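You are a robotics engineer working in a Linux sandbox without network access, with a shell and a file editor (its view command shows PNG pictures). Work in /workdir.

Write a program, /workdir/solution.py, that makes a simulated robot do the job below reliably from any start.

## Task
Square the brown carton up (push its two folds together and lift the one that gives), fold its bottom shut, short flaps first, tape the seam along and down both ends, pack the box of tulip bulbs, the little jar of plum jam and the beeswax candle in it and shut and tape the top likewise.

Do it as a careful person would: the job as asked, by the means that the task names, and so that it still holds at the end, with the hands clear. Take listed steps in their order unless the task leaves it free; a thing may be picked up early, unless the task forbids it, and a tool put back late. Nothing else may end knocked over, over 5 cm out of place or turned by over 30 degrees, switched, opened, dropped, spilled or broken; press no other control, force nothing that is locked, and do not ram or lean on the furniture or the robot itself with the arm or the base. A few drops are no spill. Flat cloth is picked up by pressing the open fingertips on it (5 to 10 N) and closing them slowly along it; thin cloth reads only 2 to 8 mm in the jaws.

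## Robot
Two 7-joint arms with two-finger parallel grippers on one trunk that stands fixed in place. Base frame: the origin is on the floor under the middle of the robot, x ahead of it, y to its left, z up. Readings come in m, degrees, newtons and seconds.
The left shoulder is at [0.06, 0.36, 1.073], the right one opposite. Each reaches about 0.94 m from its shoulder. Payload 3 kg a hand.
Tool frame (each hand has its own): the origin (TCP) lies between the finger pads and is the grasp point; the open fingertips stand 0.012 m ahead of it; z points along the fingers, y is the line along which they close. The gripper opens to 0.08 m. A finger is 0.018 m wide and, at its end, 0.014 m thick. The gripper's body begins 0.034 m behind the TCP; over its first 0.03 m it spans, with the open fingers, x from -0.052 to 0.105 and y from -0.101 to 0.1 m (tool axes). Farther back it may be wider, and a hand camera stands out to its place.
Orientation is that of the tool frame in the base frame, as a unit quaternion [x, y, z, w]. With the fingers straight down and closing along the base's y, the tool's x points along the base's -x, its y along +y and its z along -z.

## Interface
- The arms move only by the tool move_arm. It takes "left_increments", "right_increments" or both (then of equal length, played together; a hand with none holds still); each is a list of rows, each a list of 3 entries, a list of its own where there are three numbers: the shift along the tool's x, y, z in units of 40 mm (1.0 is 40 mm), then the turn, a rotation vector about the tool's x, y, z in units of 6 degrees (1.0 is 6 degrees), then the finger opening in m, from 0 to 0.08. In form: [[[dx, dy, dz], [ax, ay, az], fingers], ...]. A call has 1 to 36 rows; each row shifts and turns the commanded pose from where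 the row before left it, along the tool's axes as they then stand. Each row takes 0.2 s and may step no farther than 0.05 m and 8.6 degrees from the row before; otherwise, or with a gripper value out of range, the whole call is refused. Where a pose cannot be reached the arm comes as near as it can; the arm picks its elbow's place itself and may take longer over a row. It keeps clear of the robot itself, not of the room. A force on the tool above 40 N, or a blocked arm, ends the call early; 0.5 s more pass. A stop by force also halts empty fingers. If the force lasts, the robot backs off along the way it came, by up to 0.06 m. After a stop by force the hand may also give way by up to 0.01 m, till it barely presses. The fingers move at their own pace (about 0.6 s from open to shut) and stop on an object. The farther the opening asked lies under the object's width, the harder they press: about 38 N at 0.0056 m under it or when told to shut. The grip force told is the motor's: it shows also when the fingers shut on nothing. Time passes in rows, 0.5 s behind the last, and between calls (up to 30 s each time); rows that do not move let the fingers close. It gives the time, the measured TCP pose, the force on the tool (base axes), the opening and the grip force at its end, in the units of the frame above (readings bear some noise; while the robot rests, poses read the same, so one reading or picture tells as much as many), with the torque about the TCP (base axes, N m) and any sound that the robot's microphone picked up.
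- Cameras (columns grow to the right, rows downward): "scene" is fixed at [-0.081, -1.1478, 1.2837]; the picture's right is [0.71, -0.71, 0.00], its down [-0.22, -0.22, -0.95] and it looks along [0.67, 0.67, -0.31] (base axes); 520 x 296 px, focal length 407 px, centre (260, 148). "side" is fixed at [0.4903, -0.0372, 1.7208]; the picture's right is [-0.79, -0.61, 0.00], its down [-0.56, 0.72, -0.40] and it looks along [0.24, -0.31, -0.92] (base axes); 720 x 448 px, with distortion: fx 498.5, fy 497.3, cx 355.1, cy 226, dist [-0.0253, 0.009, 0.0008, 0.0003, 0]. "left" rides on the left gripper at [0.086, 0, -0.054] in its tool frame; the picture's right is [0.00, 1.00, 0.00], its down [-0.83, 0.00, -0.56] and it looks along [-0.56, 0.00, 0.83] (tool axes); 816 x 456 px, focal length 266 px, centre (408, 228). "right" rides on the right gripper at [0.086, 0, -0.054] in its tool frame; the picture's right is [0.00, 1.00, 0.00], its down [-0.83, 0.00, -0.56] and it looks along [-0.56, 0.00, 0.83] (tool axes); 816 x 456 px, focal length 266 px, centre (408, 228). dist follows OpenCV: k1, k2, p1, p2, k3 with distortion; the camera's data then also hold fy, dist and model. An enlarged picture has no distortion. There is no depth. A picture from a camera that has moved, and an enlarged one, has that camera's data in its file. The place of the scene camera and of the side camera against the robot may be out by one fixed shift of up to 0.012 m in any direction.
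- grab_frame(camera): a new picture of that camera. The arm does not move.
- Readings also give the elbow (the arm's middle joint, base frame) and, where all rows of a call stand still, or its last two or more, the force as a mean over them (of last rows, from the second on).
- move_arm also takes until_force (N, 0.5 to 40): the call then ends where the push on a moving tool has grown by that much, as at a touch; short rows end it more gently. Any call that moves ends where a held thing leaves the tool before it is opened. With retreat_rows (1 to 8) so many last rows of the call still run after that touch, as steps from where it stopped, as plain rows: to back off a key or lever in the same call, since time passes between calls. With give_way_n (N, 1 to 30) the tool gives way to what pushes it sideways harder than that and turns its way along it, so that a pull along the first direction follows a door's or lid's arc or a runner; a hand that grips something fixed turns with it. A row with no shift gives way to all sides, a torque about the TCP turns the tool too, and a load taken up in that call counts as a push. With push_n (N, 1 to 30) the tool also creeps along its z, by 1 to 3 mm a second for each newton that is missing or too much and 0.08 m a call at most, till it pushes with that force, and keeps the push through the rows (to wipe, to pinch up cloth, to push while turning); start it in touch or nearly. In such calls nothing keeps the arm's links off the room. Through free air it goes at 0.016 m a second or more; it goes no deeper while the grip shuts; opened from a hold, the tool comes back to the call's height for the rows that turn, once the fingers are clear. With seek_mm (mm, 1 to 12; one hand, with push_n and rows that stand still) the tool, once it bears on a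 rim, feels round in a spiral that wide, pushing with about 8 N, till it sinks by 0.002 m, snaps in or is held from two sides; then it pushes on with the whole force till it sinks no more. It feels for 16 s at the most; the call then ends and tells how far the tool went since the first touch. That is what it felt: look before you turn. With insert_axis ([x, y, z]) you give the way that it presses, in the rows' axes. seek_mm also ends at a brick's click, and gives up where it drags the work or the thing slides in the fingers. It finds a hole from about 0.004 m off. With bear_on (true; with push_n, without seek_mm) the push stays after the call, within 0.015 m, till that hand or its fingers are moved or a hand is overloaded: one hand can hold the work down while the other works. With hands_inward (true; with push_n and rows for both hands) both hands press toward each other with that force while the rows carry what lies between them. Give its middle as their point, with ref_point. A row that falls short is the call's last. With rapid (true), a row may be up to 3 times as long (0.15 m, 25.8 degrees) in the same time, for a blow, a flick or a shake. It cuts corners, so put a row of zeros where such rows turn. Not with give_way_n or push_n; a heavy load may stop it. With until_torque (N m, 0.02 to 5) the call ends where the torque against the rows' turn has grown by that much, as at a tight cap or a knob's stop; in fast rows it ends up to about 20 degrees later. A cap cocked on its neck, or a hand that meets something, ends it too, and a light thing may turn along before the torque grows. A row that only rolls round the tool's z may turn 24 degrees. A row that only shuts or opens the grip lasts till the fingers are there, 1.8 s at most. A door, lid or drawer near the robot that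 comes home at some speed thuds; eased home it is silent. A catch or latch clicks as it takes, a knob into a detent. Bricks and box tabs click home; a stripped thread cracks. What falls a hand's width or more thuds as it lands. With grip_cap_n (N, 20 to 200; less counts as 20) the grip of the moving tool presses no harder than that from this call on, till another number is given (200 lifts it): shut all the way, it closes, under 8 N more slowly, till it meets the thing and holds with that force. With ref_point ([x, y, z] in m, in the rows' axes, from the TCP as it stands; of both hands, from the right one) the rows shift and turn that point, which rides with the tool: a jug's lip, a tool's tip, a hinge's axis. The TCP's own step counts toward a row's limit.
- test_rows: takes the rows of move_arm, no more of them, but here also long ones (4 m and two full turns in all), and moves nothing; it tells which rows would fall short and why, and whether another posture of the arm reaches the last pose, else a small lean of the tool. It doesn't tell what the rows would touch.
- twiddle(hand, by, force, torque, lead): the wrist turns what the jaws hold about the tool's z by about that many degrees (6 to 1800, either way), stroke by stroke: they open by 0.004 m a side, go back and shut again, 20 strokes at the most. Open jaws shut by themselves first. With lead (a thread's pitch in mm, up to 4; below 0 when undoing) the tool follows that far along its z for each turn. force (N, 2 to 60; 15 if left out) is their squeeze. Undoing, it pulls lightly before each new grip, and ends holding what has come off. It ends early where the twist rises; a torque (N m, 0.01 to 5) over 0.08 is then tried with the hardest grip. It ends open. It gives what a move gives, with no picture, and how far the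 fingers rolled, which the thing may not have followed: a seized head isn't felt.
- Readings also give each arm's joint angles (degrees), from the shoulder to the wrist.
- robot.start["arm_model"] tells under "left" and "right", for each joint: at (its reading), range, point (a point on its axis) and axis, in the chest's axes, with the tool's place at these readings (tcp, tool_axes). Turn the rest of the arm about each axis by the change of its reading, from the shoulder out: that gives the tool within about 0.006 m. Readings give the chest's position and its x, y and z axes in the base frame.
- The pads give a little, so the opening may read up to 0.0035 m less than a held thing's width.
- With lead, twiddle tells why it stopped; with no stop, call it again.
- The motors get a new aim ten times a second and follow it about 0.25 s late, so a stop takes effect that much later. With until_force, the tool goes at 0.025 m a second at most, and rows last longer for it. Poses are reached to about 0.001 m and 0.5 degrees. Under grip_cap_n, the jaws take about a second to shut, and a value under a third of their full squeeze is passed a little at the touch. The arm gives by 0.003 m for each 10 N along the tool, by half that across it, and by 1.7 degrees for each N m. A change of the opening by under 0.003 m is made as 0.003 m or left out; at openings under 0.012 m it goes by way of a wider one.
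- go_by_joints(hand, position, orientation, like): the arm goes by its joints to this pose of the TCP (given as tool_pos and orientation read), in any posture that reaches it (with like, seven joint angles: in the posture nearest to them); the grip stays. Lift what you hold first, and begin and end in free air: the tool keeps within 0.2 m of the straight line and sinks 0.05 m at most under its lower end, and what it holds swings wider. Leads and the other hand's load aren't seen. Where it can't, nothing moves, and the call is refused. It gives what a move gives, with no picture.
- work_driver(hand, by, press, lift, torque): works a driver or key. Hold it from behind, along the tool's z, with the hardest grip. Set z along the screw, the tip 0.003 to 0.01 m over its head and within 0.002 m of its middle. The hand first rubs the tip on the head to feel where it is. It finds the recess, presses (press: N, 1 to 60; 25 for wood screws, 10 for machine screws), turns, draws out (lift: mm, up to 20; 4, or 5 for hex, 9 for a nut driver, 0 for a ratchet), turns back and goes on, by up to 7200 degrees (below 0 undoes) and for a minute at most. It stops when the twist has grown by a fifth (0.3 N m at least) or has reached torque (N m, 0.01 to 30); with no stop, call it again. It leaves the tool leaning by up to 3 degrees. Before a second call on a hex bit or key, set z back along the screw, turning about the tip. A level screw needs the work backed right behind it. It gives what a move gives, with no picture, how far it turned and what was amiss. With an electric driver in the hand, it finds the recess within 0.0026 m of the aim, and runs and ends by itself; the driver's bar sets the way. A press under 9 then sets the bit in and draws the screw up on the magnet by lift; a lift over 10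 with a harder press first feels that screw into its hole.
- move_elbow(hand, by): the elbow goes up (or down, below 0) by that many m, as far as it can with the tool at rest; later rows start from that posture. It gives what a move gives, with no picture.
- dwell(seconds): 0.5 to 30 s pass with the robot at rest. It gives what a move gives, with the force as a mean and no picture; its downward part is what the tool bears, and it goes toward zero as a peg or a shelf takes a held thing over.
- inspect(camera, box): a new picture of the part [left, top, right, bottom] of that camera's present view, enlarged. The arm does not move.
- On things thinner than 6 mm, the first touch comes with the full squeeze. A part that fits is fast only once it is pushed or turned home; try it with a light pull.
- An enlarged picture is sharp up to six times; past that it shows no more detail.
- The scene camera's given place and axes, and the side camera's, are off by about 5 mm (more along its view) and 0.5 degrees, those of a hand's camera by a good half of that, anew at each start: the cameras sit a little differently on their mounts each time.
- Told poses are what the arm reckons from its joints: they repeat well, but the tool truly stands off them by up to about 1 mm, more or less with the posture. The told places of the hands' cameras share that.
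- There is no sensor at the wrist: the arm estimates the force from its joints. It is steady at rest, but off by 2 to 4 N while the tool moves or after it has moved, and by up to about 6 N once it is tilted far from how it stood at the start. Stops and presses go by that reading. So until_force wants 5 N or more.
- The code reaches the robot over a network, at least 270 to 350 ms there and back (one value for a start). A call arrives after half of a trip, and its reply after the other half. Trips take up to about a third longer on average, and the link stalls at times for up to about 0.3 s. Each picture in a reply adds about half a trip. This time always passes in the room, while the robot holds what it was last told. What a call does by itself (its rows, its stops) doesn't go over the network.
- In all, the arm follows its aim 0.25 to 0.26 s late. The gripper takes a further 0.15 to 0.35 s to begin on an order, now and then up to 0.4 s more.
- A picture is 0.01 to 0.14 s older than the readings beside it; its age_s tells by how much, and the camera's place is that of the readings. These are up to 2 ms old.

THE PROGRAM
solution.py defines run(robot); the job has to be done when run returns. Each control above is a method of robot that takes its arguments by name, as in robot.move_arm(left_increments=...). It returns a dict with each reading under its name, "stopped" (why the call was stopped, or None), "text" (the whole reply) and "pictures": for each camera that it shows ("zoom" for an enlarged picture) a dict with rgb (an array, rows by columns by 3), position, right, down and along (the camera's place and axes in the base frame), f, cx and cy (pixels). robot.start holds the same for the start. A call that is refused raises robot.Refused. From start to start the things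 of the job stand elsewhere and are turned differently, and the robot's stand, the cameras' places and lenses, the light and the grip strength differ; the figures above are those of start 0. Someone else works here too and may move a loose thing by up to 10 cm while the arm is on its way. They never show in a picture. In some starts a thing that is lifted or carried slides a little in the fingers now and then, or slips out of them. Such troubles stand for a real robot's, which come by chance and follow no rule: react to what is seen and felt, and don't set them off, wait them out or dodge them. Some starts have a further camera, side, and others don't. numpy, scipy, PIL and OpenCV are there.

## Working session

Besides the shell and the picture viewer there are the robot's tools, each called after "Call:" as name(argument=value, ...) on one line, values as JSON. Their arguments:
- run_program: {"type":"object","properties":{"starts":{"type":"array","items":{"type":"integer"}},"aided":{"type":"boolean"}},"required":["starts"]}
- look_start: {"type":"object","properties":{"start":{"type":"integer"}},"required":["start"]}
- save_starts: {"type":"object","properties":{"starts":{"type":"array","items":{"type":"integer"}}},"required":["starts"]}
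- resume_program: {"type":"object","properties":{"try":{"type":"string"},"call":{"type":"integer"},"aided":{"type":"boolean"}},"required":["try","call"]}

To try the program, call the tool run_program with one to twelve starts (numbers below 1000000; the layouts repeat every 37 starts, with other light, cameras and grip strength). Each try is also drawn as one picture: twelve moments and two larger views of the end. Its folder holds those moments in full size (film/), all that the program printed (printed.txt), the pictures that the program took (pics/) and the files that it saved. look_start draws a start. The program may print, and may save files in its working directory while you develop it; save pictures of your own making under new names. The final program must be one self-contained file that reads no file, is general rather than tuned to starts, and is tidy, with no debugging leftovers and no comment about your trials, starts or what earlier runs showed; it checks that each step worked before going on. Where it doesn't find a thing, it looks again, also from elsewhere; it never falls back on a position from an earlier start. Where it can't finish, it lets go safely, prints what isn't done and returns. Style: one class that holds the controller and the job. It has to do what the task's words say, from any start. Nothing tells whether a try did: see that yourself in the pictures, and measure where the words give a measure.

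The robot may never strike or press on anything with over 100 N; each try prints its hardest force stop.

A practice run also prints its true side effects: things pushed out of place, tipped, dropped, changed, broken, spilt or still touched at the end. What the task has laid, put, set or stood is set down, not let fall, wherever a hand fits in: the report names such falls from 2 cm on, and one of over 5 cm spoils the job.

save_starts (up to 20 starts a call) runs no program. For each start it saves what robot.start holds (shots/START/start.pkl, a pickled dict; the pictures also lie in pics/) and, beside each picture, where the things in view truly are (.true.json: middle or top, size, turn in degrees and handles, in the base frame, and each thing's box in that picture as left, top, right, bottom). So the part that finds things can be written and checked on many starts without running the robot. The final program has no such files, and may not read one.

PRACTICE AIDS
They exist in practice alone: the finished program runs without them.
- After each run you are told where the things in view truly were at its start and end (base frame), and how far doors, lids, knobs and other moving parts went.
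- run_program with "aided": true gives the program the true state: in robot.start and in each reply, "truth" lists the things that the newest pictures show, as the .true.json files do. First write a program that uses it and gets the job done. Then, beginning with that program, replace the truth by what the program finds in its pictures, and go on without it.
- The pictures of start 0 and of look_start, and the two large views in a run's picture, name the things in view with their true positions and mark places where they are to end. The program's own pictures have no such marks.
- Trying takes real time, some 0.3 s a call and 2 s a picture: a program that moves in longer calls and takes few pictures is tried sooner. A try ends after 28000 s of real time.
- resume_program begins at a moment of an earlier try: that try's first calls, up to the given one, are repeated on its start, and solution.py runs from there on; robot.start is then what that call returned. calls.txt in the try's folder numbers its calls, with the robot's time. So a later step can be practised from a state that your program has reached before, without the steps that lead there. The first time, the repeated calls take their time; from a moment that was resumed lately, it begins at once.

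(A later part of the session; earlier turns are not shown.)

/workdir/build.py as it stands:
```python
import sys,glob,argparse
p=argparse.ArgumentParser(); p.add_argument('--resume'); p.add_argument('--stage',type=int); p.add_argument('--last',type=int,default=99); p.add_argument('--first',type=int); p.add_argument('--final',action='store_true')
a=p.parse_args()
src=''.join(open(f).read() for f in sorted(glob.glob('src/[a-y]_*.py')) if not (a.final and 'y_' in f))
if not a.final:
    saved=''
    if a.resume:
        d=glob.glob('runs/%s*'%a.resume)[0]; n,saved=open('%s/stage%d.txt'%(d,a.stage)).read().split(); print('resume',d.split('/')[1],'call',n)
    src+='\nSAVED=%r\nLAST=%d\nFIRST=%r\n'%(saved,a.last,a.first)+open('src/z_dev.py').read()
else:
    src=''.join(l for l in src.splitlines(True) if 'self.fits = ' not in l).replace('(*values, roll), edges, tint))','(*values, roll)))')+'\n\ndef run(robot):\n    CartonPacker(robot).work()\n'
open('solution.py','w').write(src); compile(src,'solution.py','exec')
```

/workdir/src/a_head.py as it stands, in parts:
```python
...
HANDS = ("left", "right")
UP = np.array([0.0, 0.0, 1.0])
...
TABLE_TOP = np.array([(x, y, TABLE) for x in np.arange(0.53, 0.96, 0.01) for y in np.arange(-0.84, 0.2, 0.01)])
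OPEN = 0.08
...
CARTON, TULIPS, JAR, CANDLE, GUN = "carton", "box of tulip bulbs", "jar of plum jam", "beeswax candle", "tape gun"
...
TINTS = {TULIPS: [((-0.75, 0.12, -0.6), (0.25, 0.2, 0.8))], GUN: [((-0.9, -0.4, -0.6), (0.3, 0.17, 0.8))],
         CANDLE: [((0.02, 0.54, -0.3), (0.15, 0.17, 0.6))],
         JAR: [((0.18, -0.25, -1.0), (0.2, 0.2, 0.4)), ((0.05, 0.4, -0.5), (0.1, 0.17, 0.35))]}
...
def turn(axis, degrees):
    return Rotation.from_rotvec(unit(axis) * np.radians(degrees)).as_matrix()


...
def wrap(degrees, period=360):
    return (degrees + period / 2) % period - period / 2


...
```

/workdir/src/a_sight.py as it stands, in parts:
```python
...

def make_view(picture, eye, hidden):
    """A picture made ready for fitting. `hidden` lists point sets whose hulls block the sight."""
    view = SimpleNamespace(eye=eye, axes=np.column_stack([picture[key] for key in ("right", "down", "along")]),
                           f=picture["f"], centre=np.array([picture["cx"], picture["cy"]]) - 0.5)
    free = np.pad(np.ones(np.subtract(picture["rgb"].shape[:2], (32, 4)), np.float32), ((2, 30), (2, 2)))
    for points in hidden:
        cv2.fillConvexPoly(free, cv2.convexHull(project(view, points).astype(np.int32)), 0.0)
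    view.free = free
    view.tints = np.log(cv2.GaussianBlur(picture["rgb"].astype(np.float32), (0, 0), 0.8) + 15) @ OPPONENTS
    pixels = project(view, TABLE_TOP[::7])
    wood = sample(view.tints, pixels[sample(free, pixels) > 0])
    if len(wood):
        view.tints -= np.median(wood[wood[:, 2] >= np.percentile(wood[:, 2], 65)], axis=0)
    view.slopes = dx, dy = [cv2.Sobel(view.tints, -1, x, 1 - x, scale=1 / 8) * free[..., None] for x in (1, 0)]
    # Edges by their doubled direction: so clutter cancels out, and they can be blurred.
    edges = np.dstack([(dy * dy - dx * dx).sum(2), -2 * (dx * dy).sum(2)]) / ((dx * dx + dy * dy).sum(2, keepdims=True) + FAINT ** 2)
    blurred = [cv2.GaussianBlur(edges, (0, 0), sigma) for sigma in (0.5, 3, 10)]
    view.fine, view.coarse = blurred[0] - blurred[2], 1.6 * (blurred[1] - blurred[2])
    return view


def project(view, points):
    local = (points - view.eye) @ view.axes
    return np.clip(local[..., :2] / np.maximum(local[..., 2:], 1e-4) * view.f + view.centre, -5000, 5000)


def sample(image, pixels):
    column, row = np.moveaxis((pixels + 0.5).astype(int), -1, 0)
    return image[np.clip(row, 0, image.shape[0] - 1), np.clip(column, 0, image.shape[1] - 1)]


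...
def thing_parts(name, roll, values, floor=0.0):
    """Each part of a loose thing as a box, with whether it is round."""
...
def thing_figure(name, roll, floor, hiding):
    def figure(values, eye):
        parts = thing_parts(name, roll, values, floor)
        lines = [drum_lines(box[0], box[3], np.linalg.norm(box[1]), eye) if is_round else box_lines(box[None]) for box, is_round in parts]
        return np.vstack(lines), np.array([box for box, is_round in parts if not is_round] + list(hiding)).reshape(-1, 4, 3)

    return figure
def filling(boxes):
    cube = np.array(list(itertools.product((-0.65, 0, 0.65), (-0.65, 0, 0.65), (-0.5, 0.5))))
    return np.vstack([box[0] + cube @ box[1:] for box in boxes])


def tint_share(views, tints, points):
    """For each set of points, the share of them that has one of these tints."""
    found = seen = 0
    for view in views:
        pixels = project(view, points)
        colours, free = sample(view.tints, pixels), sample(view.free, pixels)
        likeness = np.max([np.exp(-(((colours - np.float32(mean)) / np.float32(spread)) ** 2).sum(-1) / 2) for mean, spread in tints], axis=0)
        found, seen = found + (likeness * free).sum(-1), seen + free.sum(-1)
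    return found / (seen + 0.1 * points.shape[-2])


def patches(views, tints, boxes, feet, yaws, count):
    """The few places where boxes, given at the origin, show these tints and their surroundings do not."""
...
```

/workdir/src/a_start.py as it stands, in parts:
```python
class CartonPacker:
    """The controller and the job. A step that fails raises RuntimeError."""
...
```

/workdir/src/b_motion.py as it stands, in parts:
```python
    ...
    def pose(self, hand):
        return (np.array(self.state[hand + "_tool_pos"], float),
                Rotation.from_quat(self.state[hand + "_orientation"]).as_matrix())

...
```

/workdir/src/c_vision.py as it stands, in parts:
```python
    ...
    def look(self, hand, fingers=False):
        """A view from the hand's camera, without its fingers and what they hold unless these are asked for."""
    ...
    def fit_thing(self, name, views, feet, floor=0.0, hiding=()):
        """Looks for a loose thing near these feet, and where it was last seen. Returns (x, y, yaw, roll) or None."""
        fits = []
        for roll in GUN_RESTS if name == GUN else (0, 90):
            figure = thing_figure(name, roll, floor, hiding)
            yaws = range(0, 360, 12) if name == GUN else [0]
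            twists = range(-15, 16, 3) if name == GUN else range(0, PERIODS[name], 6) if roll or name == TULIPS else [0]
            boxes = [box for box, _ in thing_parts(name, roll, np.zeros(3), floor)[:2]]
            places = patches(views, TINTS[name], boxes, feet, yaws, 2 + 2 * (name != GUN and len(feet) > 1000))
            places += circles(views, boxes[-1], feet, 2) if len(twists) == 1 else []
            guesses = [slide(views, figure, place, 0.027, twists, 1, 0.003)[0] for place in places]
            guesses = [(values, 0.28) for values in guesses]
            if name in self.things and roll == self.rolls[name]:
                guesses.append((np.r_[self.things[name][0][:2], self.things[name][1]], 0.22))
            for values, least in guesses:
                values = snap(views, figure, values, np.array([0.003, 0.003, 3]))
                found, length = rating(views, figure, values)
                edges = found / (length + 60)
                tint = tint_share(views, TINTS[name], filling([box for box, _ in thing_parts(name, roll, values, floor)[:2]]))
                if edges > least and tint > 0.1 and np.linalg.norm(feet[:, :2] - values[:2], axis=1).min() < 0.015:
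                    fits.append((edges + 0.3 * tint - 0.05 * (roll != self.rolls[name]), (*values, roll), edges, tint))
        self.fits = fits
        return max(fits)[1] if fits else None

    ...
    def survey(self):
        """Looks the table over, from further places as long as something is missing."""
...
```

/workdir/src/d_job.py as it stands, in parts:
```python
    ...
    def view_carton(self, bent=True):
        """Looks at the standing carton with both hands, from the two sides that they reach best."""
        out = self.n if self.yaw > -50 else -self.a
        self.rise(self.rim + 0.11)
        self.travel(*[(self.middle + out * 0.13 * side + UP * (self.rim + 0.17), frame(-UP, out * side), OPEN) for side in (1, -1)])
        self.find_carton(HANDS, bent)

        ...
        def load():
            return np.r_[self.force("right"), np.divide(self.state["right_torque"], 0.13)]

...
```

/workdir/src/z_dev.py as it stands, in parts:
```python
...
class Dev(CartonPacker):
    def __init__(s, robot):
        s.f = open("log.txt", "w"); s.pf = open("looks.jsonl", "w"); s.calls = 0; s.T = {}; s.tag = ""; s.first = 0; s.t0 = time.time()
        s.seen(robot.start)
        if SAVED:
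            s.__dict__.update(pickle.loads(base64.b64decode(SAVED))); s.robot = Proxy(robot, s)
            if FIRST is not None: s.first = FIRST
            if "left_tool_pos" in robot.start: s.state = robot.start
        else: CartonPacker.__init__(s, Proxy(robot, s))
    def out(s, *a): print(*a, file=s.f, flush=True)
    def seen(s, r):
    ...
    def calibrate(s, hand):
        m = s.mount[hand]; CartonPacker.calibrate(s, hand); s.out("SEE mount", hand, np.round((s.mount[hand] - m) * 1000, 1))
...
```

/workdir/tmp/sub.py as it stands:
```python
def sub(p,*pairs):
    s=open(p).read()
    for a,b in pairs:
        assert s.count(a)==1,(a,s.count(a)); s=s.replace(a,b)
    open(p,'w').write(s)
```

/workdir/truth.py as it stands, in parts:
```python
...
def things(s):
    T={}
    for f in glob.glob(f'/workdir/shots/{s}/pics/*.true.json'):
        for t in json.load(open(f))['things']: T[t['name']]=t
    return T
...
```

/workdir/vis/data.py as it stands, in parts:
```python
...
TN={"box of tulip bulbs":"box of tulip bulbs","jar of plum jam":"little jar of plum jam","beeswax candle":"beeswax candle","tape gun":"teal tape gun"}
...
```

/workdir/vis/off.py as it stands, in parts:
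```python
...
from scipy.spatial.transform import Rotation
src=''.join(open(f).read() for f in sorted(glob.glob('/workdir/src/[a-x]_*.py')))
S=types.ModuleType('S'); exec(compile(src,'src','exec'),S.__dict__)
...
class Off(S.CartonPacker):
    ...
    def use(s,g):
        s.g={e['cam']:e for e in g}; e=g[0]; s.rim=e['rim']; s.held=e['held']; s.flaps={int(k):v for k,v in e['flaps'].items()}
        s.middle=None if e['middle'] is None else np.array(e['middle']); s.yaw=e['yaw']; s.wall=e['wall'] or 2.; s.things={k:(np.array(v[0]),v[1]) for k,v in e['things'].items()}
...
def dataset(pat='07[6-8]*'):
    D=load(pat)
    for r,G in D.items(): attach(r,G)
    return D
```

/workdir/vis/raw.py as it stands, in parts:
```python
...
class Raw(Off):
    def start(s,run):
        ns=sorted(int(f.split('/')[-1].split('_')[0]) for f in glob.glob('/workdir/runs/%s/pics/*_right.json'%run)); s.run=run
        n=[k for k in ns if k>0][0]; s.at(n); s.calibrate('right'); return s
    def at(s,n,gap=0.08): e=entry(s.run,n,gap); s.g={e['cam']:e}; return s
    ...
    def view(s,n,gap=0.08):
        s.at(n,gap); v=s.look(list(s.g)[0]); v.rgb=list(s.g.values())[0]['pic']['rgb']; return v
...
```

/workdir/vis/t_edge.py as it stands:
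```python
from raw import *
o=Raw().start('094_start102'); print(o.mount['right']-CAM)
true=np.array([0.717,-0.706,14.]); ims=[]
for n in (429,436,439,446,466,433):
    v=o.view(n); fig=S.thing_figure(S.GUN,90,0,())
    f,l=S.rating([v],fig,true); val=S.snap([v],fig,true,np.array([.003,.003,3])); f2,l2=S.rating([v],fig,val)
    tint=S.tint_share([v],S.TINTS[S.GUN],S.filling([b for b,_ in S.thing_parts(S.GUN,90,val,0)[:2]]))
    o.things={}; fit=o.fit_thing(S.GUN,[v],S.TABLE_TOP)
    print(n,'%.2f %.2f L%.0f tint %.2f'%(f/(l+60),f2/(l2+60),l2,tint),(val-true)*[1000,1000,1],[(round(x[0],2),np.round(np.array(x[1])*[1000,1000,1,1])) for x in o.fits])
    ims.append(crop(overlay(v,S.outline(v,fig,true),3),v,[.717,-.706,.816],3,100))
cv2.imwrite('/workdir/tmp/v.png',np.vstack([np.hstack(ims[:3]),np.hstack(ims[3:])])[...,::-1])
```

View /workdir/tmp/v.png

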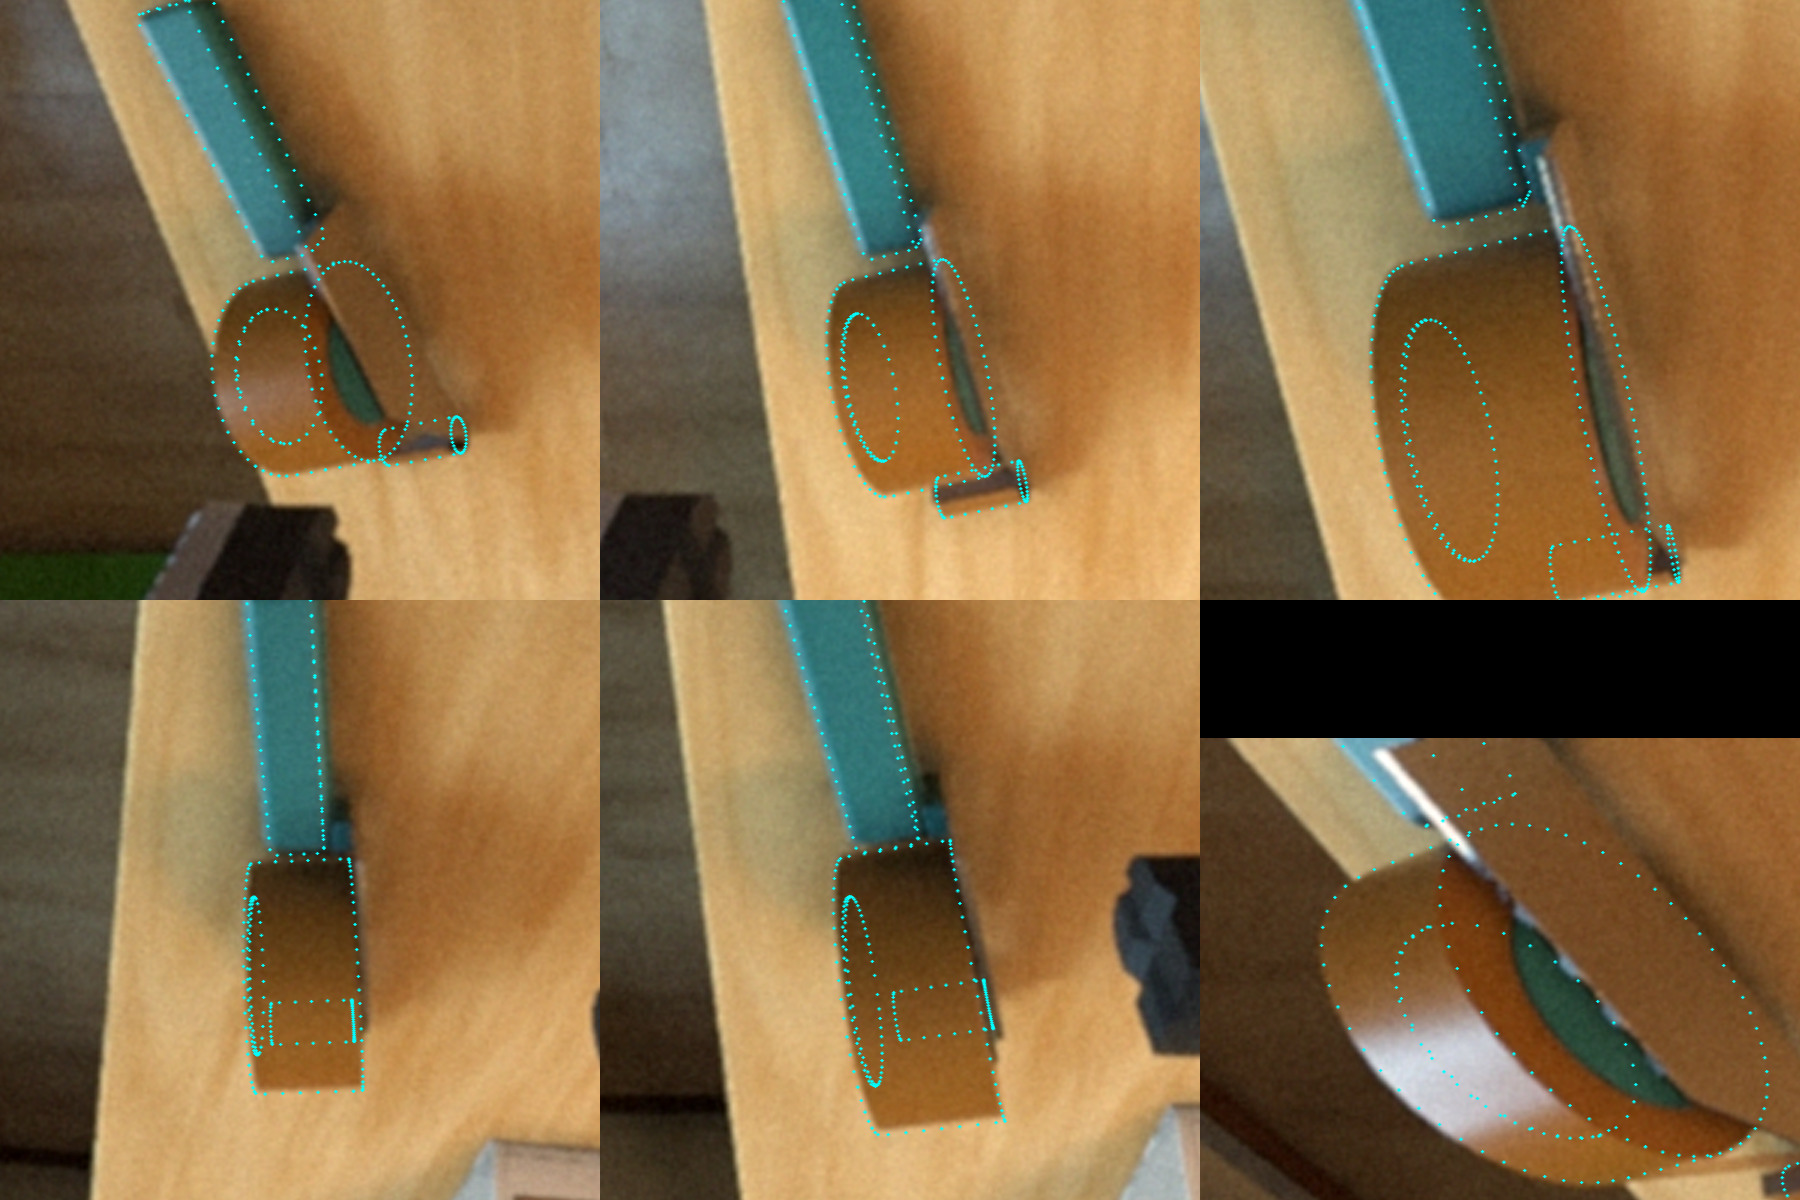

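```bash
cd /workdir && cp -r src tmp/src_094 && python3 - <<'E'
exec(open('tmp/sub.py').read())
sub('src/a_sight.py',
('''        return np.vstack(lines), np.array([box for box, is_round in parts if not is_round] + list(hiding)).reshape(-1, 4, 3)
''','''        boxes = [box for box, is_round in parts if not is_round] + list(hiding) + (drum_boxes(parts[2][0]) if name == GUN else [])
        return np.vstack(lines), np.reshape(boxes, (-1, 4, 3))
'''),
('''def make_view(''','''def drum_boxes(box):
    """Boxes that nearly fill the cylinder in this box."""
    return [np.vstack([box[0], np.diag([0.92, 0.38, 1]) @ rotation @ box[1:]]) for rotation in EIGHTH_TURNS]


def make_view('''),
('''FAINT = ''','''EIGHTH_TURNS = [turn(UP, degrees) for degrees in range(0, 180, 45)]
FAINT = '''))
sub('src/c_vision.py',
('''            boxes = [box for box, _ in thing_parts(name, roll, np.zeros(3), floor)[:2]]
            places = patches(views, TINTS[name], boxes, feet, yaws, 2 + 2 * (name != GUN and len(feet) > 1000))
''','''            boxes = [box for box, _ in thing_parts(name, roll, np.zeros(3), floor)[:1 if name == GUN and roll else 2]]
            places = patches(views, TINTS[name], boxes, feet, yaws, 2 + 2 * (name != GUN and len(feet) > 1000))
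            if name == GUN and roll:    # its handle alone does not tell at which end the roll is
                places += [place + np.r_[2 * (turn(UP, place[2]) @ boxes[0][0])[:2], 180] for place in places]
'''),
('''                edges = found / (length + 60)
                tint = tint_share(views, TINTS[name], filling([box for box, _ in thing_parts(name, roll, values, floor)[:2]]))
''','''                insides = [filling([box]) for box, _ in thing_parts(name, roll, values, floor)[:2]]
                edges = found / (length + 60) * any(sample(view.free, project(view, insides[-1])).any() for view in views)
                tint = tint_share(views, TINTS[name], np.vstack(insides))
'''))
E
cd vis; OMP_NUM_THREADS=1 python3 t_edge.py; nproc
cat > t_gun.py <<'E'
from off import *
import multiprocessing as mp
cv2.setNumThreads(1)
D={}
for p in sys.argv[2:]: D.update(dataset(p))
def one(a):
    run,i=a; g=D[run][i]; o=Off(); o.use(g); e=g[0]
    for x in g:
        if x.get('mount'): o.mount[x['cam']]=np.array(x['mount'])
    t=e['Tnow'].get(TN[S.GUN])
    if not t: return None
    if e['who'][-1]=='fit_near':
        if S.GUN not in o.things or min(o.things,key=lambda k:np.linalg.norm(o.things[k][0][:2]-e['pose'][0][:2]))!=S.GUN: return None
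        feet=S.TABLE_TOP[np.linalg.norm(S.TABLE_TOP-o.things[S.GUN][0],axis=1)<0.13]
    else: feet=S.TABLE_TOP
    if e.get('rolls'): o.rolls=dict(e['rolls'])
    views=[o.look(x['cam']) for x in g]; t0=time.process_time()
    fit=o.fit_thing(S.GUN,views,feet); cpu=time.process_time()-t0
    ok=lambda f:np.linalg.norm(np.array(f[:2])-t['centre'][:2])<0.012 and abs(wrap(f[2]-t['yaw']))<8
    r0=0 if t['tilt']<20 else 180 if t['tilt']>150 else 90
    good=[f for f in o.fits if ok(f[1]) and f[1][3]%180==r0%180 and (r0==90 or f[1][3]==r0)]; bad=[f for f in o.fits if f not in good]
    return dict(run=run,n=e['n'],who=e['who'][-1],tilt=t['tilt'],good=max(good) if good else None,bad=max(bad) if bad else None,cpu=cpu,true=np.r_[t['centre'][:2],t['yaw']])
if __name__=='__main__':
    jobs=[(r,i) for r,G in D.items() for i,g in enumerate(G) if g[0]['who'][-1] in('survey','fit_near')]
    R=[r for r in mp.Pool(2).map(one,jobs,4) if r]; pickle.dump(R,open(sys.argv[1],'wb'))
    for who in ('survey','fit_near'):
        Q=[r for r in R if r['who']==who]; G=[r for r in Q if r['good']]
        print(who,len(Q),'found',len(G),'cpu %.1f'%np.mean([r['cpu'] for r in Q]),'edges pct',np.round(100*np.percentile([r['good'][2] for r in G],[0,5,50])),'err mm',np.percentile([1000*np.linalg.norm(r['good'][1][:2]-r['true'][:2]) for r in G],[50,95,100]))
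        for r in Q:
            if not r['good'] or r['tilt']>20 or (r['bad'] and r['bad'][0]>r['good'][0]-0.12): print('  ',r['run'],r['n'],'tilt',r['tilt'],r['good'] and '%.2f e%.2f'%(r['good'][0],r['good'][2]),'| bad',r['bad'] and '%.2f e%.2f r%d d%.0f y%.0f'%(r['bad'][0],r['bad'][2],r['bad'][1][3],1000*np.linalg.norm(r['bad'][1][:2]-r['true'][:2]),wrap(r['bad'][1][2]-r['true'][2])))
E
OMP_NUM_THREADS=1 timeout 560 python3 t_gun.py g_new.pkl '08[5-9]*'
```

```text
[ 0. -0.  0.]
429 0.40 0.41 L695 tint 0.32 [ 0.2  1.1 -0.6] [(np.float64(0.46), array([ 717., -705.,   13.,   90.])), (np.float64(0.46), array([ 717., -705.,  373.,   90.]))]
436 0.43 0.44 L701 tint 0.42 [-0.5  1.4 -0.5] [(np.float64(0.52), array([ 716., -705.,   14.,   90.])), (np.float64(0.52), array([ 716., -705.,  374.,   90.])), (np.float64(0.37), array([ 717., -707.,   13.,  270.])), (np.float64(0.36), array([ 717., -707.,  372.,  270.]))]
439 0.41 0.40 L1121 tint 0.37 [-1.6  0.7 -0.4] [(np.float64(0.46), array([ 715., -705.,   14.,   90.])), (np.float64(0.46), array([ 715., -705.,  374.,   90.]))]
446 0.52 0.55 L564 tint 0.43 [-3.5  0.8 -0.2] [(np.float64(0.63), array([ 713., -705.,   14.,   90.])), (np.float64(0.63), array([ 713., -705.,  374.,   90.])), (np.float64(0.49), array([ 716., -706.,   14.,  270.])), (np.float64(0.48), array([ 718., -706.,  375.,  270.]))]
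466 0.52 0.52 L675 tint 0.43 [0.2 1.6 1. ] [(np.float64(0.59), array([ 713., -705.,   15.,   90.])), (np.float64(0.6), array([ 717., -704.,  375.,   90.])), (np.float64(0.58), array([ 716., -707.,   13.,  270.])), (np.float64(0.56), array([ 720., -706.,  373.,  270.]))]
433 0.36 0.37 L882 tint 0.09 [ 0.8 -1.5  0.1] []
2
survey 51 found 46 cpu 6.7 edges pct [36. 39. 48.] err mm [1.9 4.5 4.7]
   087_start19 8 tilt 0 0.59 e0.52 | bad 0.48 e0.41 r0 d10 y-12
   087_start19 23 tilt 0 0.65 e0.47 | bad 0.54 e0.38 r0 d65 y126
   087_start19 32 tilt 0 0.63 e0.52 | bad 0.52 e0.41 r0 d10 y-12
   087_start20 33 tilt 0 0.63 e0.50 | bad 0.52 e0.42 r0 d54 y92
   087_start23 147 tilt 176 None | bad None
   087_start23 150 tilt 176 0.42 e0.43 | bad None
   087_start23 165 tilt 176 0.41 e0.43 | bad None
   087_start23 180 tilt 176 None | bad None
   087_start23 195 tilt 176 None | bad None
   087_start23 210 tilt 176 0.42 e0.44 | bad None
   088_start23 136 tilt 176 None | bad None
   088_start23 139 tilt 176 None | bad None
   088_start23 151 tilt 176 0.57 e0.47 | bad None
   088_start23 169 tilt 176 0.48 e0.40 | bad None
fit_near 108 found 105 cpu 3.9 edges pct [34. 37. 53.] err mm [1.7 3.9 8.6]
   087_start20 147 tilt 0 0.60 e0.38 | bad 0.52 e0.31 r0 d70 y-147
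   088_start23 143 tilt 176 None | bad None
   088_start23 145 tilt 176 0.44 e0.39 | bad None
   088_start23 155 tilt 176 0.50 e0.43 | bad None
   088_start23 157 tilt 176 None | bad None
   088_start23 173 tilt 175 0.49 e0.40 | bad None
   088_start23 193 tilt 174 0.51 e0.43 | bad None
   088_start23 213 tilt 176 0.48 e0.39 | bad None
   088_start23 215 tilt 176 0.47 e0.37 | bad None
   088_start23 225 tilt 176 0.51 e0.42 | bad None
   088_start23 227 tilt 176 None | bad None
   089_start32 128 tilt 0 0.58 e0.35 | bad 0.50 e0.28 r0 d69 y-148
   089_start32 341 tilt 0 0.60 e0.37 | bad 0.49 e0.29 r0 d69 y-147
```

```bash
cd /workdir/vis && sed -i "s#glob.glob('/workdir/src/\[a-x\]_\*.py')#glob.glob(os.environ.get('SRC','/workdir/src')+'/[a-x]_*.py')#" off.py && SRC=/workdir/tmp/src_094 OMP_NUM_THREADS=1 timeout 560 python3 t_gun.py g_old.pkl '08[5-9]*'
```

```text
survey 51 found 49 cpu 6.9 edges pct [37. 39. 48.] err mm [1.8 4.2 4.3]
   087_start19 8 tilt 0 0.60 e0.53 | bad 0.51 e0.43 r0 d9 y-11
   087_start19 32 tilt 0 0.63 e0.53 | bad 0.55 e0.44 r0 d9 y-11
   087_start23 147 tilt 176 None | bad None
   087_start23 150 tilt 176 0.42 e0.43 | bad None
   087_start23 165 tilt 176 0.41 e0.42 | bad None
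   087_start23 180 tilt 176 0.42 e0.43 | bad None
   087_start23 195 tilt 176 0.42 e0.43 | bad None
   087_start23 210 tilt 176 0.42 e0.43 | bad None
   088_start23 136 tilt 176 None | bad None
   088_start23 139 tilt 176 0.42 e0.43 | bad None
   088_start23 151 tilt 176 0.57 e0.46 | bad None
   088_start23 169 tilt 176 0.49 e0.41 | bad None
fit_near 108 found 106 cpu 3.3 edges pct [28. 37. 54.] err mm [1.6 3.9 7. ]
   085_start14 337 tilt 0 0.59 e0.38 | bad 0.47 e0.28 r0 d71 y-147
   085_start18 363 tilt 0 0.61 e0.38 | bad 0.51 e0.30 r0 d68 y-139
   087_start20 147 tilt 0 0.62 e0.39 | bad 0.54 e0.33 r0 d70 y-147
   088_start23 143 tilt 176 0.45 e0.42 | bad None
   088_start23 145 tilt 176 0.44 e0.38 | bad None
   088_start23 155 tilt 176 0.51 e0.44 | bad None
   088_start23 157 tilt 176 0.62 e0.40 | bad None
   088_start23 173 tilt 175 None | bad None
   088_start23 193 tilt 174 None | bad None
   088_start23 213 tilt 176 0.37 e0.28 | bad None
   088_start23 215 tilt 176 0.44 e0.34 | bad None
   088_start23 225 tilt 176 0.52 e0.43 | bad None
   088_start23 227 tilt 176 0.54 e0.37 | bad None
   088_start23 244 tilt 0 0.58 e0.38 | bad 0.47 e0.30 r0 d70 y-148
   089_start31 145 tilt 0 0.57 e0.35 | bad 0.49 e0.30 r0 d69 y-147
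   089_start32 128 tilt 0 0.60 e0.37 | bad 0.51 e0.30 r0 d69 y-148
   089_start32 341 tilt 0 0.61 e0.38 | bad 0.51 e0.31 r0 d69 y-147
```

```bash
cd /workdir && python3 - <<'E'
exec(open('tmp/sub.py').read())
sub('src/c_vision.py',
('''floor)[:1 if name == GUN and roll else 2]]''','''floor)[:2]]'''),
('''            if name == GUN and roll:    # its handle alone does not tell at which end the roll is
                places += [place + np.r_[2 * (turn(UP, place[2]) @ boxes[0][0])[:2], 180] for place in places]
''','''            if name == GUN and roll:    # only its handle may show its colour, with the roll at either end
                for place in patches(views, TINTS[name], boxes[:1], feet, yaws, 1):
                    places += [place, place + np.r_[2 * (turn(UP, place[2]) @ boxes[0][0])[:2], 180]]
'''))
E
cd vis; OMP_NUM_THREADS=1 python3 t_edge.py | cut -c1-250; OMP_NUM_THREADS=1 timeout 560 python3 t_gun.py g_new.pkl '08[78]_start23'
```

```text
[ 0. -0.  0.]
429 0.40 0.41 L695 tint 0.32 [ 0.2  1.1 -0.6] [(np.float64(0.46), array([ 717., -705.,   13.,   90.]))]
436 0.43 0.44 L701 tint 0.42 [-0.5  1.4 -0.5] [(np.float64(0.52), array([ 716., -705.,   14.,   90.])), (np.float64(0.36), array([ 717., -707.,  372.,  270.]))]
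439 0.41 0.40 L1121 tint 0.37 [-1.6  0.7 -0.4] [(np.float64(0.46), array([ 715., -705.,   14.,   90.]))]
446 0.52 0.55 L564 tint 0.43 [-3.5  0.8 -0.2] [(np.float64(0.63), array([ 713., -705.,   14.,   90.])), (np.float64(0.49), array([ 716., -706.,   14.,  270.]))]
466 0.52 0.52 L675 tint 0.43 [0.2 1.6 1. ] [(np.float64(0.6), array([ 717., -704.,  375.,   90.])), (np.float64(0.58), array([ 716., -707.,   13.,  270.]))]
433 0.36 0.37 L882 tint 0.09 [ 0.8 -1.5  0.1] []
survey 11 found 9 cpu 11.3 edges pct [40. 41. 43.] err mm [1.5 2.6 3. ]
   087_start23 147 tilt 176 None | bad None
   087_start23 150 tilt 176 0.42 e0.43 | bad None
   087_start23 165 tilt 176 0.41 e0.43 | bad None
   087_start23 180 tilt 176 0.41 e0.42 | bad None
   087_start23 195 tilt 176 0.42 e0.43 | bad None
   087_start23 210 tilt 176 0.42 e0.43 | bad None
   088_start23 136 tilt 176 None | bad None
   088_start23 139 tilt 176 0.41 e0.43 | bad None
   088_start23 151 tilt 176 0.57 e0.47 | bad None
   088_start23 169 tilt 176 0.48 e0.40 | bad None
fit_near 15 found 12 cpu 4.3 edges pct [30. 34. 42.] err mm [1.9 2.7 2.8]
   088_start23 143 tilt 176 None | bad None
   088_start23 145 tilt 176 0.44 e0.39 | bad None
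   088_start23 155 tilt 176 0.50 e0.43 | bad None
   088_start23 157 tilt 176 None | bad None
   088_start23 173 tilt 175 0.49 e0.40 | bad None
   088_start23 193 tilt 174 0.51 e0.43 | bad None
   088_start23 213 tilt 176 0.39 e0.30 | bad None
   088_start23 215 tilt 176 0.47 e0.37 | bad None
   088_start23 225 tilt 176 0.51 e0.42 | bad None
   088_start23 227 tilt 176 None | bad None
```

```bash
cd /workdir && python3 - <<'E'
exec(open('tmp/sub.py').read())
sub('src/c_vision.py',
('''                insides = [filling([box]) for box, _ in thing_parts(name, roll, values, floor)[:2]]
                edges = found / (length + 60) * any(sample(view.free, project(view, insides[-1])).any() for view in views)
                tint = tint_share(views, TINTS[name], np.vstack(insides))
''','''                edges = found / (length + 60)
                tint = tint_share(views, TINTS[name], filling([box for box, _ in thing_parts(name, roll, values, floor)[:2]]))
'''),
('''            guesses = [(values, 0.28) for values in guesses]
''','''            guesses = [(values, 0.28) for values in guesses if all_in_view(views, thing_parts(name, roll, values, floor)[:2])]
'''))
sub('src/a_sight.py',
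('''def tint_share(''','''def all_in_view(views, parts):
    """Whether some of each part shows."""
    return all(any(sample(view.free, project(view, filling([box]))).any() for view in views) for box, _ in parts)


def tint_share('''))
E
cd vis; OMP_NUM_THREADS=1 python3 t_edge.py | cut -c1-250; OMP_NUM_THREADS=1 timeout 560 python3 t_gun.py g_new.pkl '08[78]_start23' | grep -c None.\|; OMP_NUM_THREADS=1 timeout 500 python3 t_gun.py g_new.pkl '091*' '088*'
```

```text
[ 0. -0.  0.]
429 0.40 0.41 L695 tint 0.32 [ 0.2  1.1 -0.6] [(np.float64(0.46), array([ 717., -705.,   13.,   90.]))]
436 0.43 0.44 L701 tint 0.42 [-0.5  1.4 -0.5] [(np.float64(0.52), array([ 716., -705.,   14.,   90.])), (np.float64(0.36), array([ 717., -707.,  372.,  270.]))]
439 0.41 0.40 L1121 tint 0.37 [-1.6  0.7 -0.4] [(np.float64(0.46), array([ 715., -705.,   14.,   90.]))]
446 0.52 0.55 L564 tint 0.43 [-3.5  0.8 -0.2] [(np.float64(0.63), array([ 713., -705.,   14.,   90.])), (np.float64(0.49), array([ 716., -706.,   14.,  270.]))]
466 0.52 0.52 L675 tint 0.43 [0.2 1.6 1. ] [(np.float64(0.6), array([ 717., -704.,  375.,   90.])), (np.float64(0.58), array([ 716., -707.,   13.,  270.]))]
433 0.36 0.37 L882 tint 0.09 [ 0.8 -1.5  0.1] []
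3
survey 13 found 12 cpu 10.3 edges pct [37. 38. 47.] err mm [1.3 3.4 3.4]
   088_start23 136 tilt 176 None | bad None
   088_start23 139 tilt 176 0.41 e0.43 | bad None
   088_start23 151 tilt 176 0.57 e0.47 | bad None
   088_start23 169 tilt 176 0.48 e0.40 | bad None
fit_near 73 found 72 cpu 4.4 edges pct [30. 37. 54.] err mm [1.1 2.8 4.1]
   088_start23 143 tilt 176 None | bad None
   088_start23 145 tilt 176 0.44 e0.39 | bad None
   088_start23 155 tilt 176 0.50 e0.43 | bad None
   088_start23 157 tilt 176 0.62 e0.40 | bad None
   088_start23 173 tilt 175 0.49 e0.40 | bad None
   088_start23 193 tilt 174 0.51 e0.43 | bad None
   088_start23 213 tilt 176 0.39 e0.30 | bad None
   088_start23 215 tilt 176 0.47 e0.37 | bad None
   088_start23 225 tilt 176 0.51 e0.42 | bad None
   088_start23 227 tilt 176 0.54 e0.37 | bad None
```

Call:
save_starts(starts=[102,104])

```text
shots/102: start.pkl, pics/000_scene.true.json, pics/000_right.true.json, pics/000_left.true.json, pics/000_side.true.json
shots/104: start.pkl, pics/000_scene.true.json, pics/000_right.true.json, pics/000_left.true.json, pics/000_side.true.json
```

```bash
cd /workdir && cat > craft.py <<'E'
"""writes a stage file for an unaided run: craft.py RUN CALL STAGE 'python lines on o'"""
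import sys,glob,pickle,base64,types,os
sys.path.insert(0,'vis'); os.chdir('/workdir/vis')
from raw import *
os.chdir('/workdir')
run,call,stage=sys.argv[1],int(sys.argv[2]),int(sys.argv[3]); start=pickle.load(open('shots/%s/start.pkl'%run.split('start')[1],'rb'))
o=S.CartonPacker(types.SimpleNamespace(start=start)); r=Raw(); r.run=run
for h in S.HANDS:
    n=min(k for k in (int(f.split('/')[-1].split('_')[0]) for f in glob.glob('runs/%s/pics/*_%s.json'%(run,h))) if k>0)
    r.at(n); r.mount[h]=o.mount[h]; r.calibrate(h); o.mount[h]=r.mount[h]
env=dict(S.__dict__,o=o,P=lambda x,y:np.array([x,y,0.77])); exec(sys.argv[4],env)
keep={k:v for k,v in o.__dict__.items() if k not in('robot','views')}; keep['state']={k:v for k,v in start.items() if k not in('pictures','truth','arm_model')}
keep.update(calls=call,T={},tag='',first=stage,fresh=True)
open('runs/%s/stage%d.txt'%(run,stage),'w').write('%d %s'%(call,base64.b64encode(pickle.dumps(keep)).decode()))
E
python3 - <<'E'
exec(open('/workdir/tmp/sub.py').read())
sub('/workdir/src/z_dev.py',('''            if "left_tool_pos" in robot.start: s.state = robot.start
''','''            if "left_tool_pos" in robot.start: s.state = robot.start
            if s.__dict__.pop("fresh", 0): s.aim = {h: (*s.pose(h), OPEN) for h in HANDS}; s.view_carton(); s.survey()
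'''))
E
python3 craft.py 094_start102 373 16 'o.middle,o.yaw,o.rim,o.wall=P(.635,-.13),-17.,RIM_UPRIGHT,88.; o.flaps={0:88.,180:88.,90:45.,270:45.}; o.packed={TULIPS,JAR,CANDLE}; o.things={GUN:(P(.73,-.675),0.)}; o.homes=dict(o.things); o.grasp=(GUN,0,0.)' && python3 build.py --resume 094_start102 --stage 16; grep -A12 '"teal' shots/102/pics/000_right.true.json | head -0; python3 -c "
import json,glob
for f in glob.glob('shots/102/pics/*.true.json'):
    d=json.load(open(f)); d=d['things'] if isinstance(d,dict) else d
    print([(t['centre'],t['yaw']) for t in d if 'gun' in t['name']])"
```

```text
[]
[]
[]
[]Traceback (most recent call last):
  File "/workdir/craft.py", line 4, in <module>
    from raw import *
ModuleNotFoundError: No module named 'raw'
```

```bash
cd /workdir && sed -i "s#sys.path.insert(0,'vis')#sys.path.insert(0,'/workdir/vis')#" craft.py && python3 craft.py 094_start102 373 16 'o.middle,o.yaw,o.rim,o.wall=P(.635,-.13),-17.,RIM_UPRIGHT,88.; o.flaps={0:88.,180:88.,90:45.,270:45.}; o.packed={TULIPS,JAR,CANDLE}; o.things={GUN:(P(.73,-.675),0.)}; o.homes=dict(o.things); o.grasp=(GUN,0,0.)' && python3 build.py --resume 094_start102 --stage 16
```

```text
resume 094_start102 call 373
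```

Call:
resume_program(try="094_start102", call=373, aided=true)

```text
start 102: the program ran to its end; ended at 1262 s after 114 calls; force stops 0; side effects: none; picture: runs/096_start102/film.png
truly, at the start (base frame, m): brown carton middle [0.742, -0.219, 0.772], turned -99.0 degrees; box of tulip bulbs middle [0.62, -0.03, 0.791], turned -90.0 degrees; brown carton inside top [0.7, -0.212, 0.843], turned -99.0 degrees; little jar of plum jam middle [0.69, -0.545, 0.804], turned -90.0 degrees; beeswax candle middle [0.73, -0.05, 0.797], turned -90.0 degrees; brown carton right bottom flap middle [0.635, -0.373, 0.774], turned to -0.0 degrees (shut 90.0, open 0.0); brown carton back bottom flap middle [0.636, -0.343, 0.781], turned to 0.0 degrees (shut 90.0, open 0.0); brown carton back wall middle [0.719, -0.357, 0.781], turned to 178.0 degrees (shut 90.0, open 0.0); brown carton left bottom flap middle [0.668, -0.176, 0.778], turned to 0.0 degrees (shut 90.0, open 0.0); brown carton front bottom flap middle [0.659, -0.205, 0.772], turned to 0.0 degrees (shut 90.0, open 0.0); brown carton back top flap middle [0.802, -0.37, 0.781], turned to 0.0 degrees (shut 90.0, open 0.0); arm rest board middle [0.635, -0.475, 0.66], turned 180.0 degrees; brown carton left wall middle [0.747, -0.189, 0.778], turned to 2.0 degrees (shut 90.0, open 0.0)
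truly, at the end (base frame, m): brown carton middle [0.614, -0.199, 0.82], turned 163.0 degrees; box of tulip bulbs middle [0.677, -0.137, 0.798], turned 102.0 degrees; brown carton inside top [0.635, -0.13, 0.778], turned 163.0 degrees; little jar of plum jam middle [0.585, -0.086, 0.811], turned 51.0 degrees; beeswax candle middle [0.58, -0.144, 0.804], turned -178.0 degrees; brown carton back top flap middle [0.642, -0.084, 0.893], turned to 44.7 degrees (shut 90.0, open 0.0); brown carton front top flap middle [0.621, -0.175, 0.894], turned to 44.5 degrees (shut 90.0, open 0.0); brown carton right top flap middle [0.569, -0.108, 0.865], turned to 88.5 degrees (shut 90.0, open 0.0); brown carton left top flap middle [0.695, -0.15, 0.865], turned to 88.5 degrees (shut 90.0, open 0.0); brown carton right wall middle [0.534, -0.099, 0.82], turned to 87.3 degrees (shut 90.0, open 0.0); teal tape gun middle [0.717, -0.706, 0.816], turned 14.0 degrees; brown carton back wall middle [0.65, -0.06, 0.82], turned to 92.7 degrees (shut 90.0, open 0.0); brown carton left wall middle [0.729, -0.159, 0.82], turned to 87.3 degrees (shut 90.0, open 0.0); brown carton back bottom flap middle [0.639, -0.094, 0.772], turned to 90.0 degrees (shut 90.0, open 0.0); brown carton front bottom flap middle [0.624, -0.165, 0.772], turned to 90.0 degrees (shut 90.0, open 0.0); brown carton left bottom flap middle [0.695, -0.15, 0.775], turned to 89.7 degrees (shut 90.0, open 0.0)
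truly, parts that move: brown carton right bottom flap turns from 90 (shut) to 0 (open) degrees: -0 at the start, -0 to 128 on the way, 89.7 at the end; brown carton back bottom flap turns from 90 (shut) to 0 (open) degrees: 0 at the start, -3.2 to 90.3 on the way, 90 at the end; brown carton back wall turns from 90 (shut) to 0 (open) degrees: 178 at the start, 45 to 178 on the way, 92.7 at the end; brown carton left bottom flap turns from 90 (shut) to 0 (open) degrees: 0 at the start, 0 to 132.9 on the way, 89.7 at the end; brown carton front bottom flap turns from 90 (shut) to 0 (open) degrees: 0 at the start, -0.8 to 90.5 on the way, 90 at the end; brown carton back top flap turns from 90 (shut) to 0 (open) degrees: 0 at the start, -111.1 to 90.3 on the way, 44.7 at the end; brown carton left wall turns from 90 (shut) to 0 (open) degrees: 2 at the start, 2 to 135 on the way, 87.3 at the end; brown carton left top flap turns from 90 (shut) to 0 (open) degrees: 0 at the start, -108.3 to 101.3 on the way, 88.5 at the end
Trying to tape the top: the tape gun is not where it was seen
Trying to tape the top: the tape gun is not where it was seen
Trying to tape the top: the tape gun is not where it was seen
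Trying to tape the top: the tape gun is not where it was seen
Trying to tape the top: the tape gun is not where it was seen
Trying to tape the top: the tape gun is not where it was seen
```

```bash
cd /workdir && sed -n 1,45p runs/096_start102/log.txt | cut -c1-200; ls runs/096_start102/pics | grep right.png | head -8
```

```text
#374 t936 travel>swing |L p(672 -6 1038) F(0 0 1) g80.2 |R p(598 -254 1038) F(1 -1 -2) g80.2 >> (616 -199 820) y163.0 t90 w87 t[88 ? 44 44]
   err left [-1.3 -0.5 -0.3] 0.43 deg [27.2, 31.7, 4.9, 78.5, -2.7, 69.8, -74.3]
   err right [ 0.6 -0.2 -0.4] 0.36 deg [-36.1, 3.1, 47.7, 121.0, -2.7, 57.1, -59.7]
#375 t-1 view_carton>find_carton
#376 t-1 view_carton>find_carton
SEE carton True best0 q0.41 L4066 (634 -131) -16.5 w91 [85 46 89 45] ERR(0.7 -1.1) 0.3 w-1.6 [-4 2 0 1] cpu0.8
#377 t941 survey>rise |L p(672 -6 1070) F(0 -0 2) g80.2 |R p(596 -254 1070) F(-0 -1 -0) g80.2 >> (616 -199 820) y163.0 t90 w87 t[88 88 44 44]
#378 t945 travel>swing |L p(550 -30 1100) F(2 0 1) g80.2 |R p(550 -520 1100) F(1 -2 -1) g80.2 >> (616 -199 820) y163.0 t90 w87 t[88 88 44 44]
   err left [0.5 0.5 0.1] 0.32 deg [44.5, 12.8, -6.6, 97.5, 1.4, 69.9, 37.3]
   err right [-0.1 -0.4  0.5] 0.50 deg [-55.0, -8.5, 35.3, 122.2, 5.4, 64.6, -22.6]
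#379 t-1 __init__>survey
#380 t-1 __init__>survey
SEE tape gun (718 -705) 13.4 tip90 e0.37 t0.30 ERR(1.0 1.4) -0.6 tilt90 z46 cpu12.6
#381 t961 travel>swing |L p(450 301 1100) F(2 -0 2) g80.2 >> (616 -199 820) y163.0 t90 w? t[? ? 44 ?]
   err left [-0.2  0.7  0.3] 0.28 deg [29.5, -29.9, -18.6, 142.4, -9.9, 66.5, 17.0]
=== stage 16 tape the top call 381 real 31
#382 t965 travel>swing |L p(571 -112 1016) F(1 -1 2) g80.2 |R p(531 -480 1100) F(-1 -2 -2) g80.2 >> (616 -199 820) y163.0 t90 w87 t[88 88 44 44]
   err left [ 1.2 -0.2 -1.2] 0.23 deg [45.9, 23.1, -2.5, 98.1, -6.0, 48.5, 30.8]
   err right [ 0.7  0.3 -0.4] 0.34 deg [-52.1, -14.6, 35.5, 127.3, 9.0, 65.1, -21.2]
#383 t-1 approach>find_carton
#384 t-1 approach>find_carton
SEE carton True best0 q0.41 L5197 (634 -130) -16.8 w92 [94 45 86 45] ERR(0.1 -0.3) 0.0 w-0.9 [5 1 -2 1] cpu0.3
#385 t970 lay_tape>hold_longs |L p(569 -110 953) F(1 -0 1) g80.2 >> (616 -199 820) y163.0 t90 w87 t[88 88 44 44]
   err left [0.4 0.3 0.7] 0.17 deg [45.6, 27.2, -2.3, 101.6, -6.6, 40.8, 31.3]
#386 t975 lay_tape>hold_longs |L p(570 -111 884) F(0 1 13) g38.8 >> (616 -199 820) y163.0 t90 w87 t[90 90 90 90]
   err left [ 0.9 -0.5  6.5] 0.64 deg [45.7, 33.6, -2.6, 102.9, -7.4, 32.6, 33.0]
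#387 t978 travel>swing |R p(748 -698 1026) F(-0 -2 -1) g80.2 >> (616 -199 820) y163.0 t90 w87 t[90 90 90 90]
   err right [-0.4  0.1 -0.6] 0.45 deg [-47.6, 39.3, 27.4, 75.8, -8.2, 57.0, -37.0]
#388 t-1 find_thing>fit_near
SEE tape gun NONE BAD true [0.717, -0.706, 0.816] y14.0 t90 cpu3.9
FAILED (see printed) [45.7, 33.6, -2.6, 102.8, -7.4, 32.6, 33.0] [-47.6, 39.3, 27.4, 75.8, -8.2, 57.0, -37.0]
#389 t-1 attempt>let_go
#390 t985 let_go>grip |R p(748 -698 1027) F(-0 -2 -1) g80.2 >> (616 -199 820) y163.0 t90 w87 t[90 90 90 90]
   err right [0.  0.2 0.3] 0.16 deg [-47.6, 39.2, 27.4, 75.9, -8.2, 56.9, -36.9]
#391 t987 let_go>let_go |L p(565 -109 903) F(3 0 1) g39.1 |R p(743 -699 1050) F(-1 -1 -2) g80.2 >> (616 -199 820) y163.0 t90 w87 t[89 89 70 70]
#392 t989 let_go>rise |L p(565 -110 1063) F(0 1 2) g38.8 |R p(742 -699 1070) F(-1 -1 -2) g80.2 >> (616 -199 820) y163.0 t90 w87 t[88 88 44 44]
#393 t993 travel>swing |L p(672 -6 1031) F(0 0 1) g80.2 |R p(595 -254 1037) F(1 -1 -2) g80.2 >> (616 -199 820) y163.0 t90 w87 t[88 88 44 44]
   err left [ 0.6 -1.2 -7.2] 0.47 deg [23.1, 32.6, 10.5, 78.3, -6.2, 70.0, -72.7]
   err right [-0.7 -0.1 -1.1] 0.31 deg [-34.8, 2.3, 46.3, 121.8, -2.2, 56.4, -60.7]
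#394 t-1 view_carton>find_carton
#395 t-1 view_carton>find_carton
SEE carton True best0 q0.50 L4044 (632 -130) -16.5 w92 [90 44 89 45] ERR(-1.1 -0.2) 0.4 w-0.3 [1 -0 0 1] cpu0.9
#396 t998 survey>rise |L p(671 -6 1071) F(1 1 2) g80.2 |R p(595 -254 1070) F(0 -1 -1) g80.2 >> (616 -199 820) y163.0 t90 w87 t[88 88 44 44]
#397 t1002 travel>swing |L p(550 -30 1100) F(2 -0 1) g80.2 |R p(549 -520 1100) F(-0 -1 -1) g80.2 >> (616 -199 820) y163.0 t90 w87 t[88 88 44 44]
   err left [0.2 0.2 0.3] 0.16 deg [39.4, 12.5, -1.0, 97.8, 0.2, 69.5, 38.3]
427_right.png
431_right.png
436_right.png
440_right.png
447_right.png
451_right.png
455_right.png
460_right.png
```

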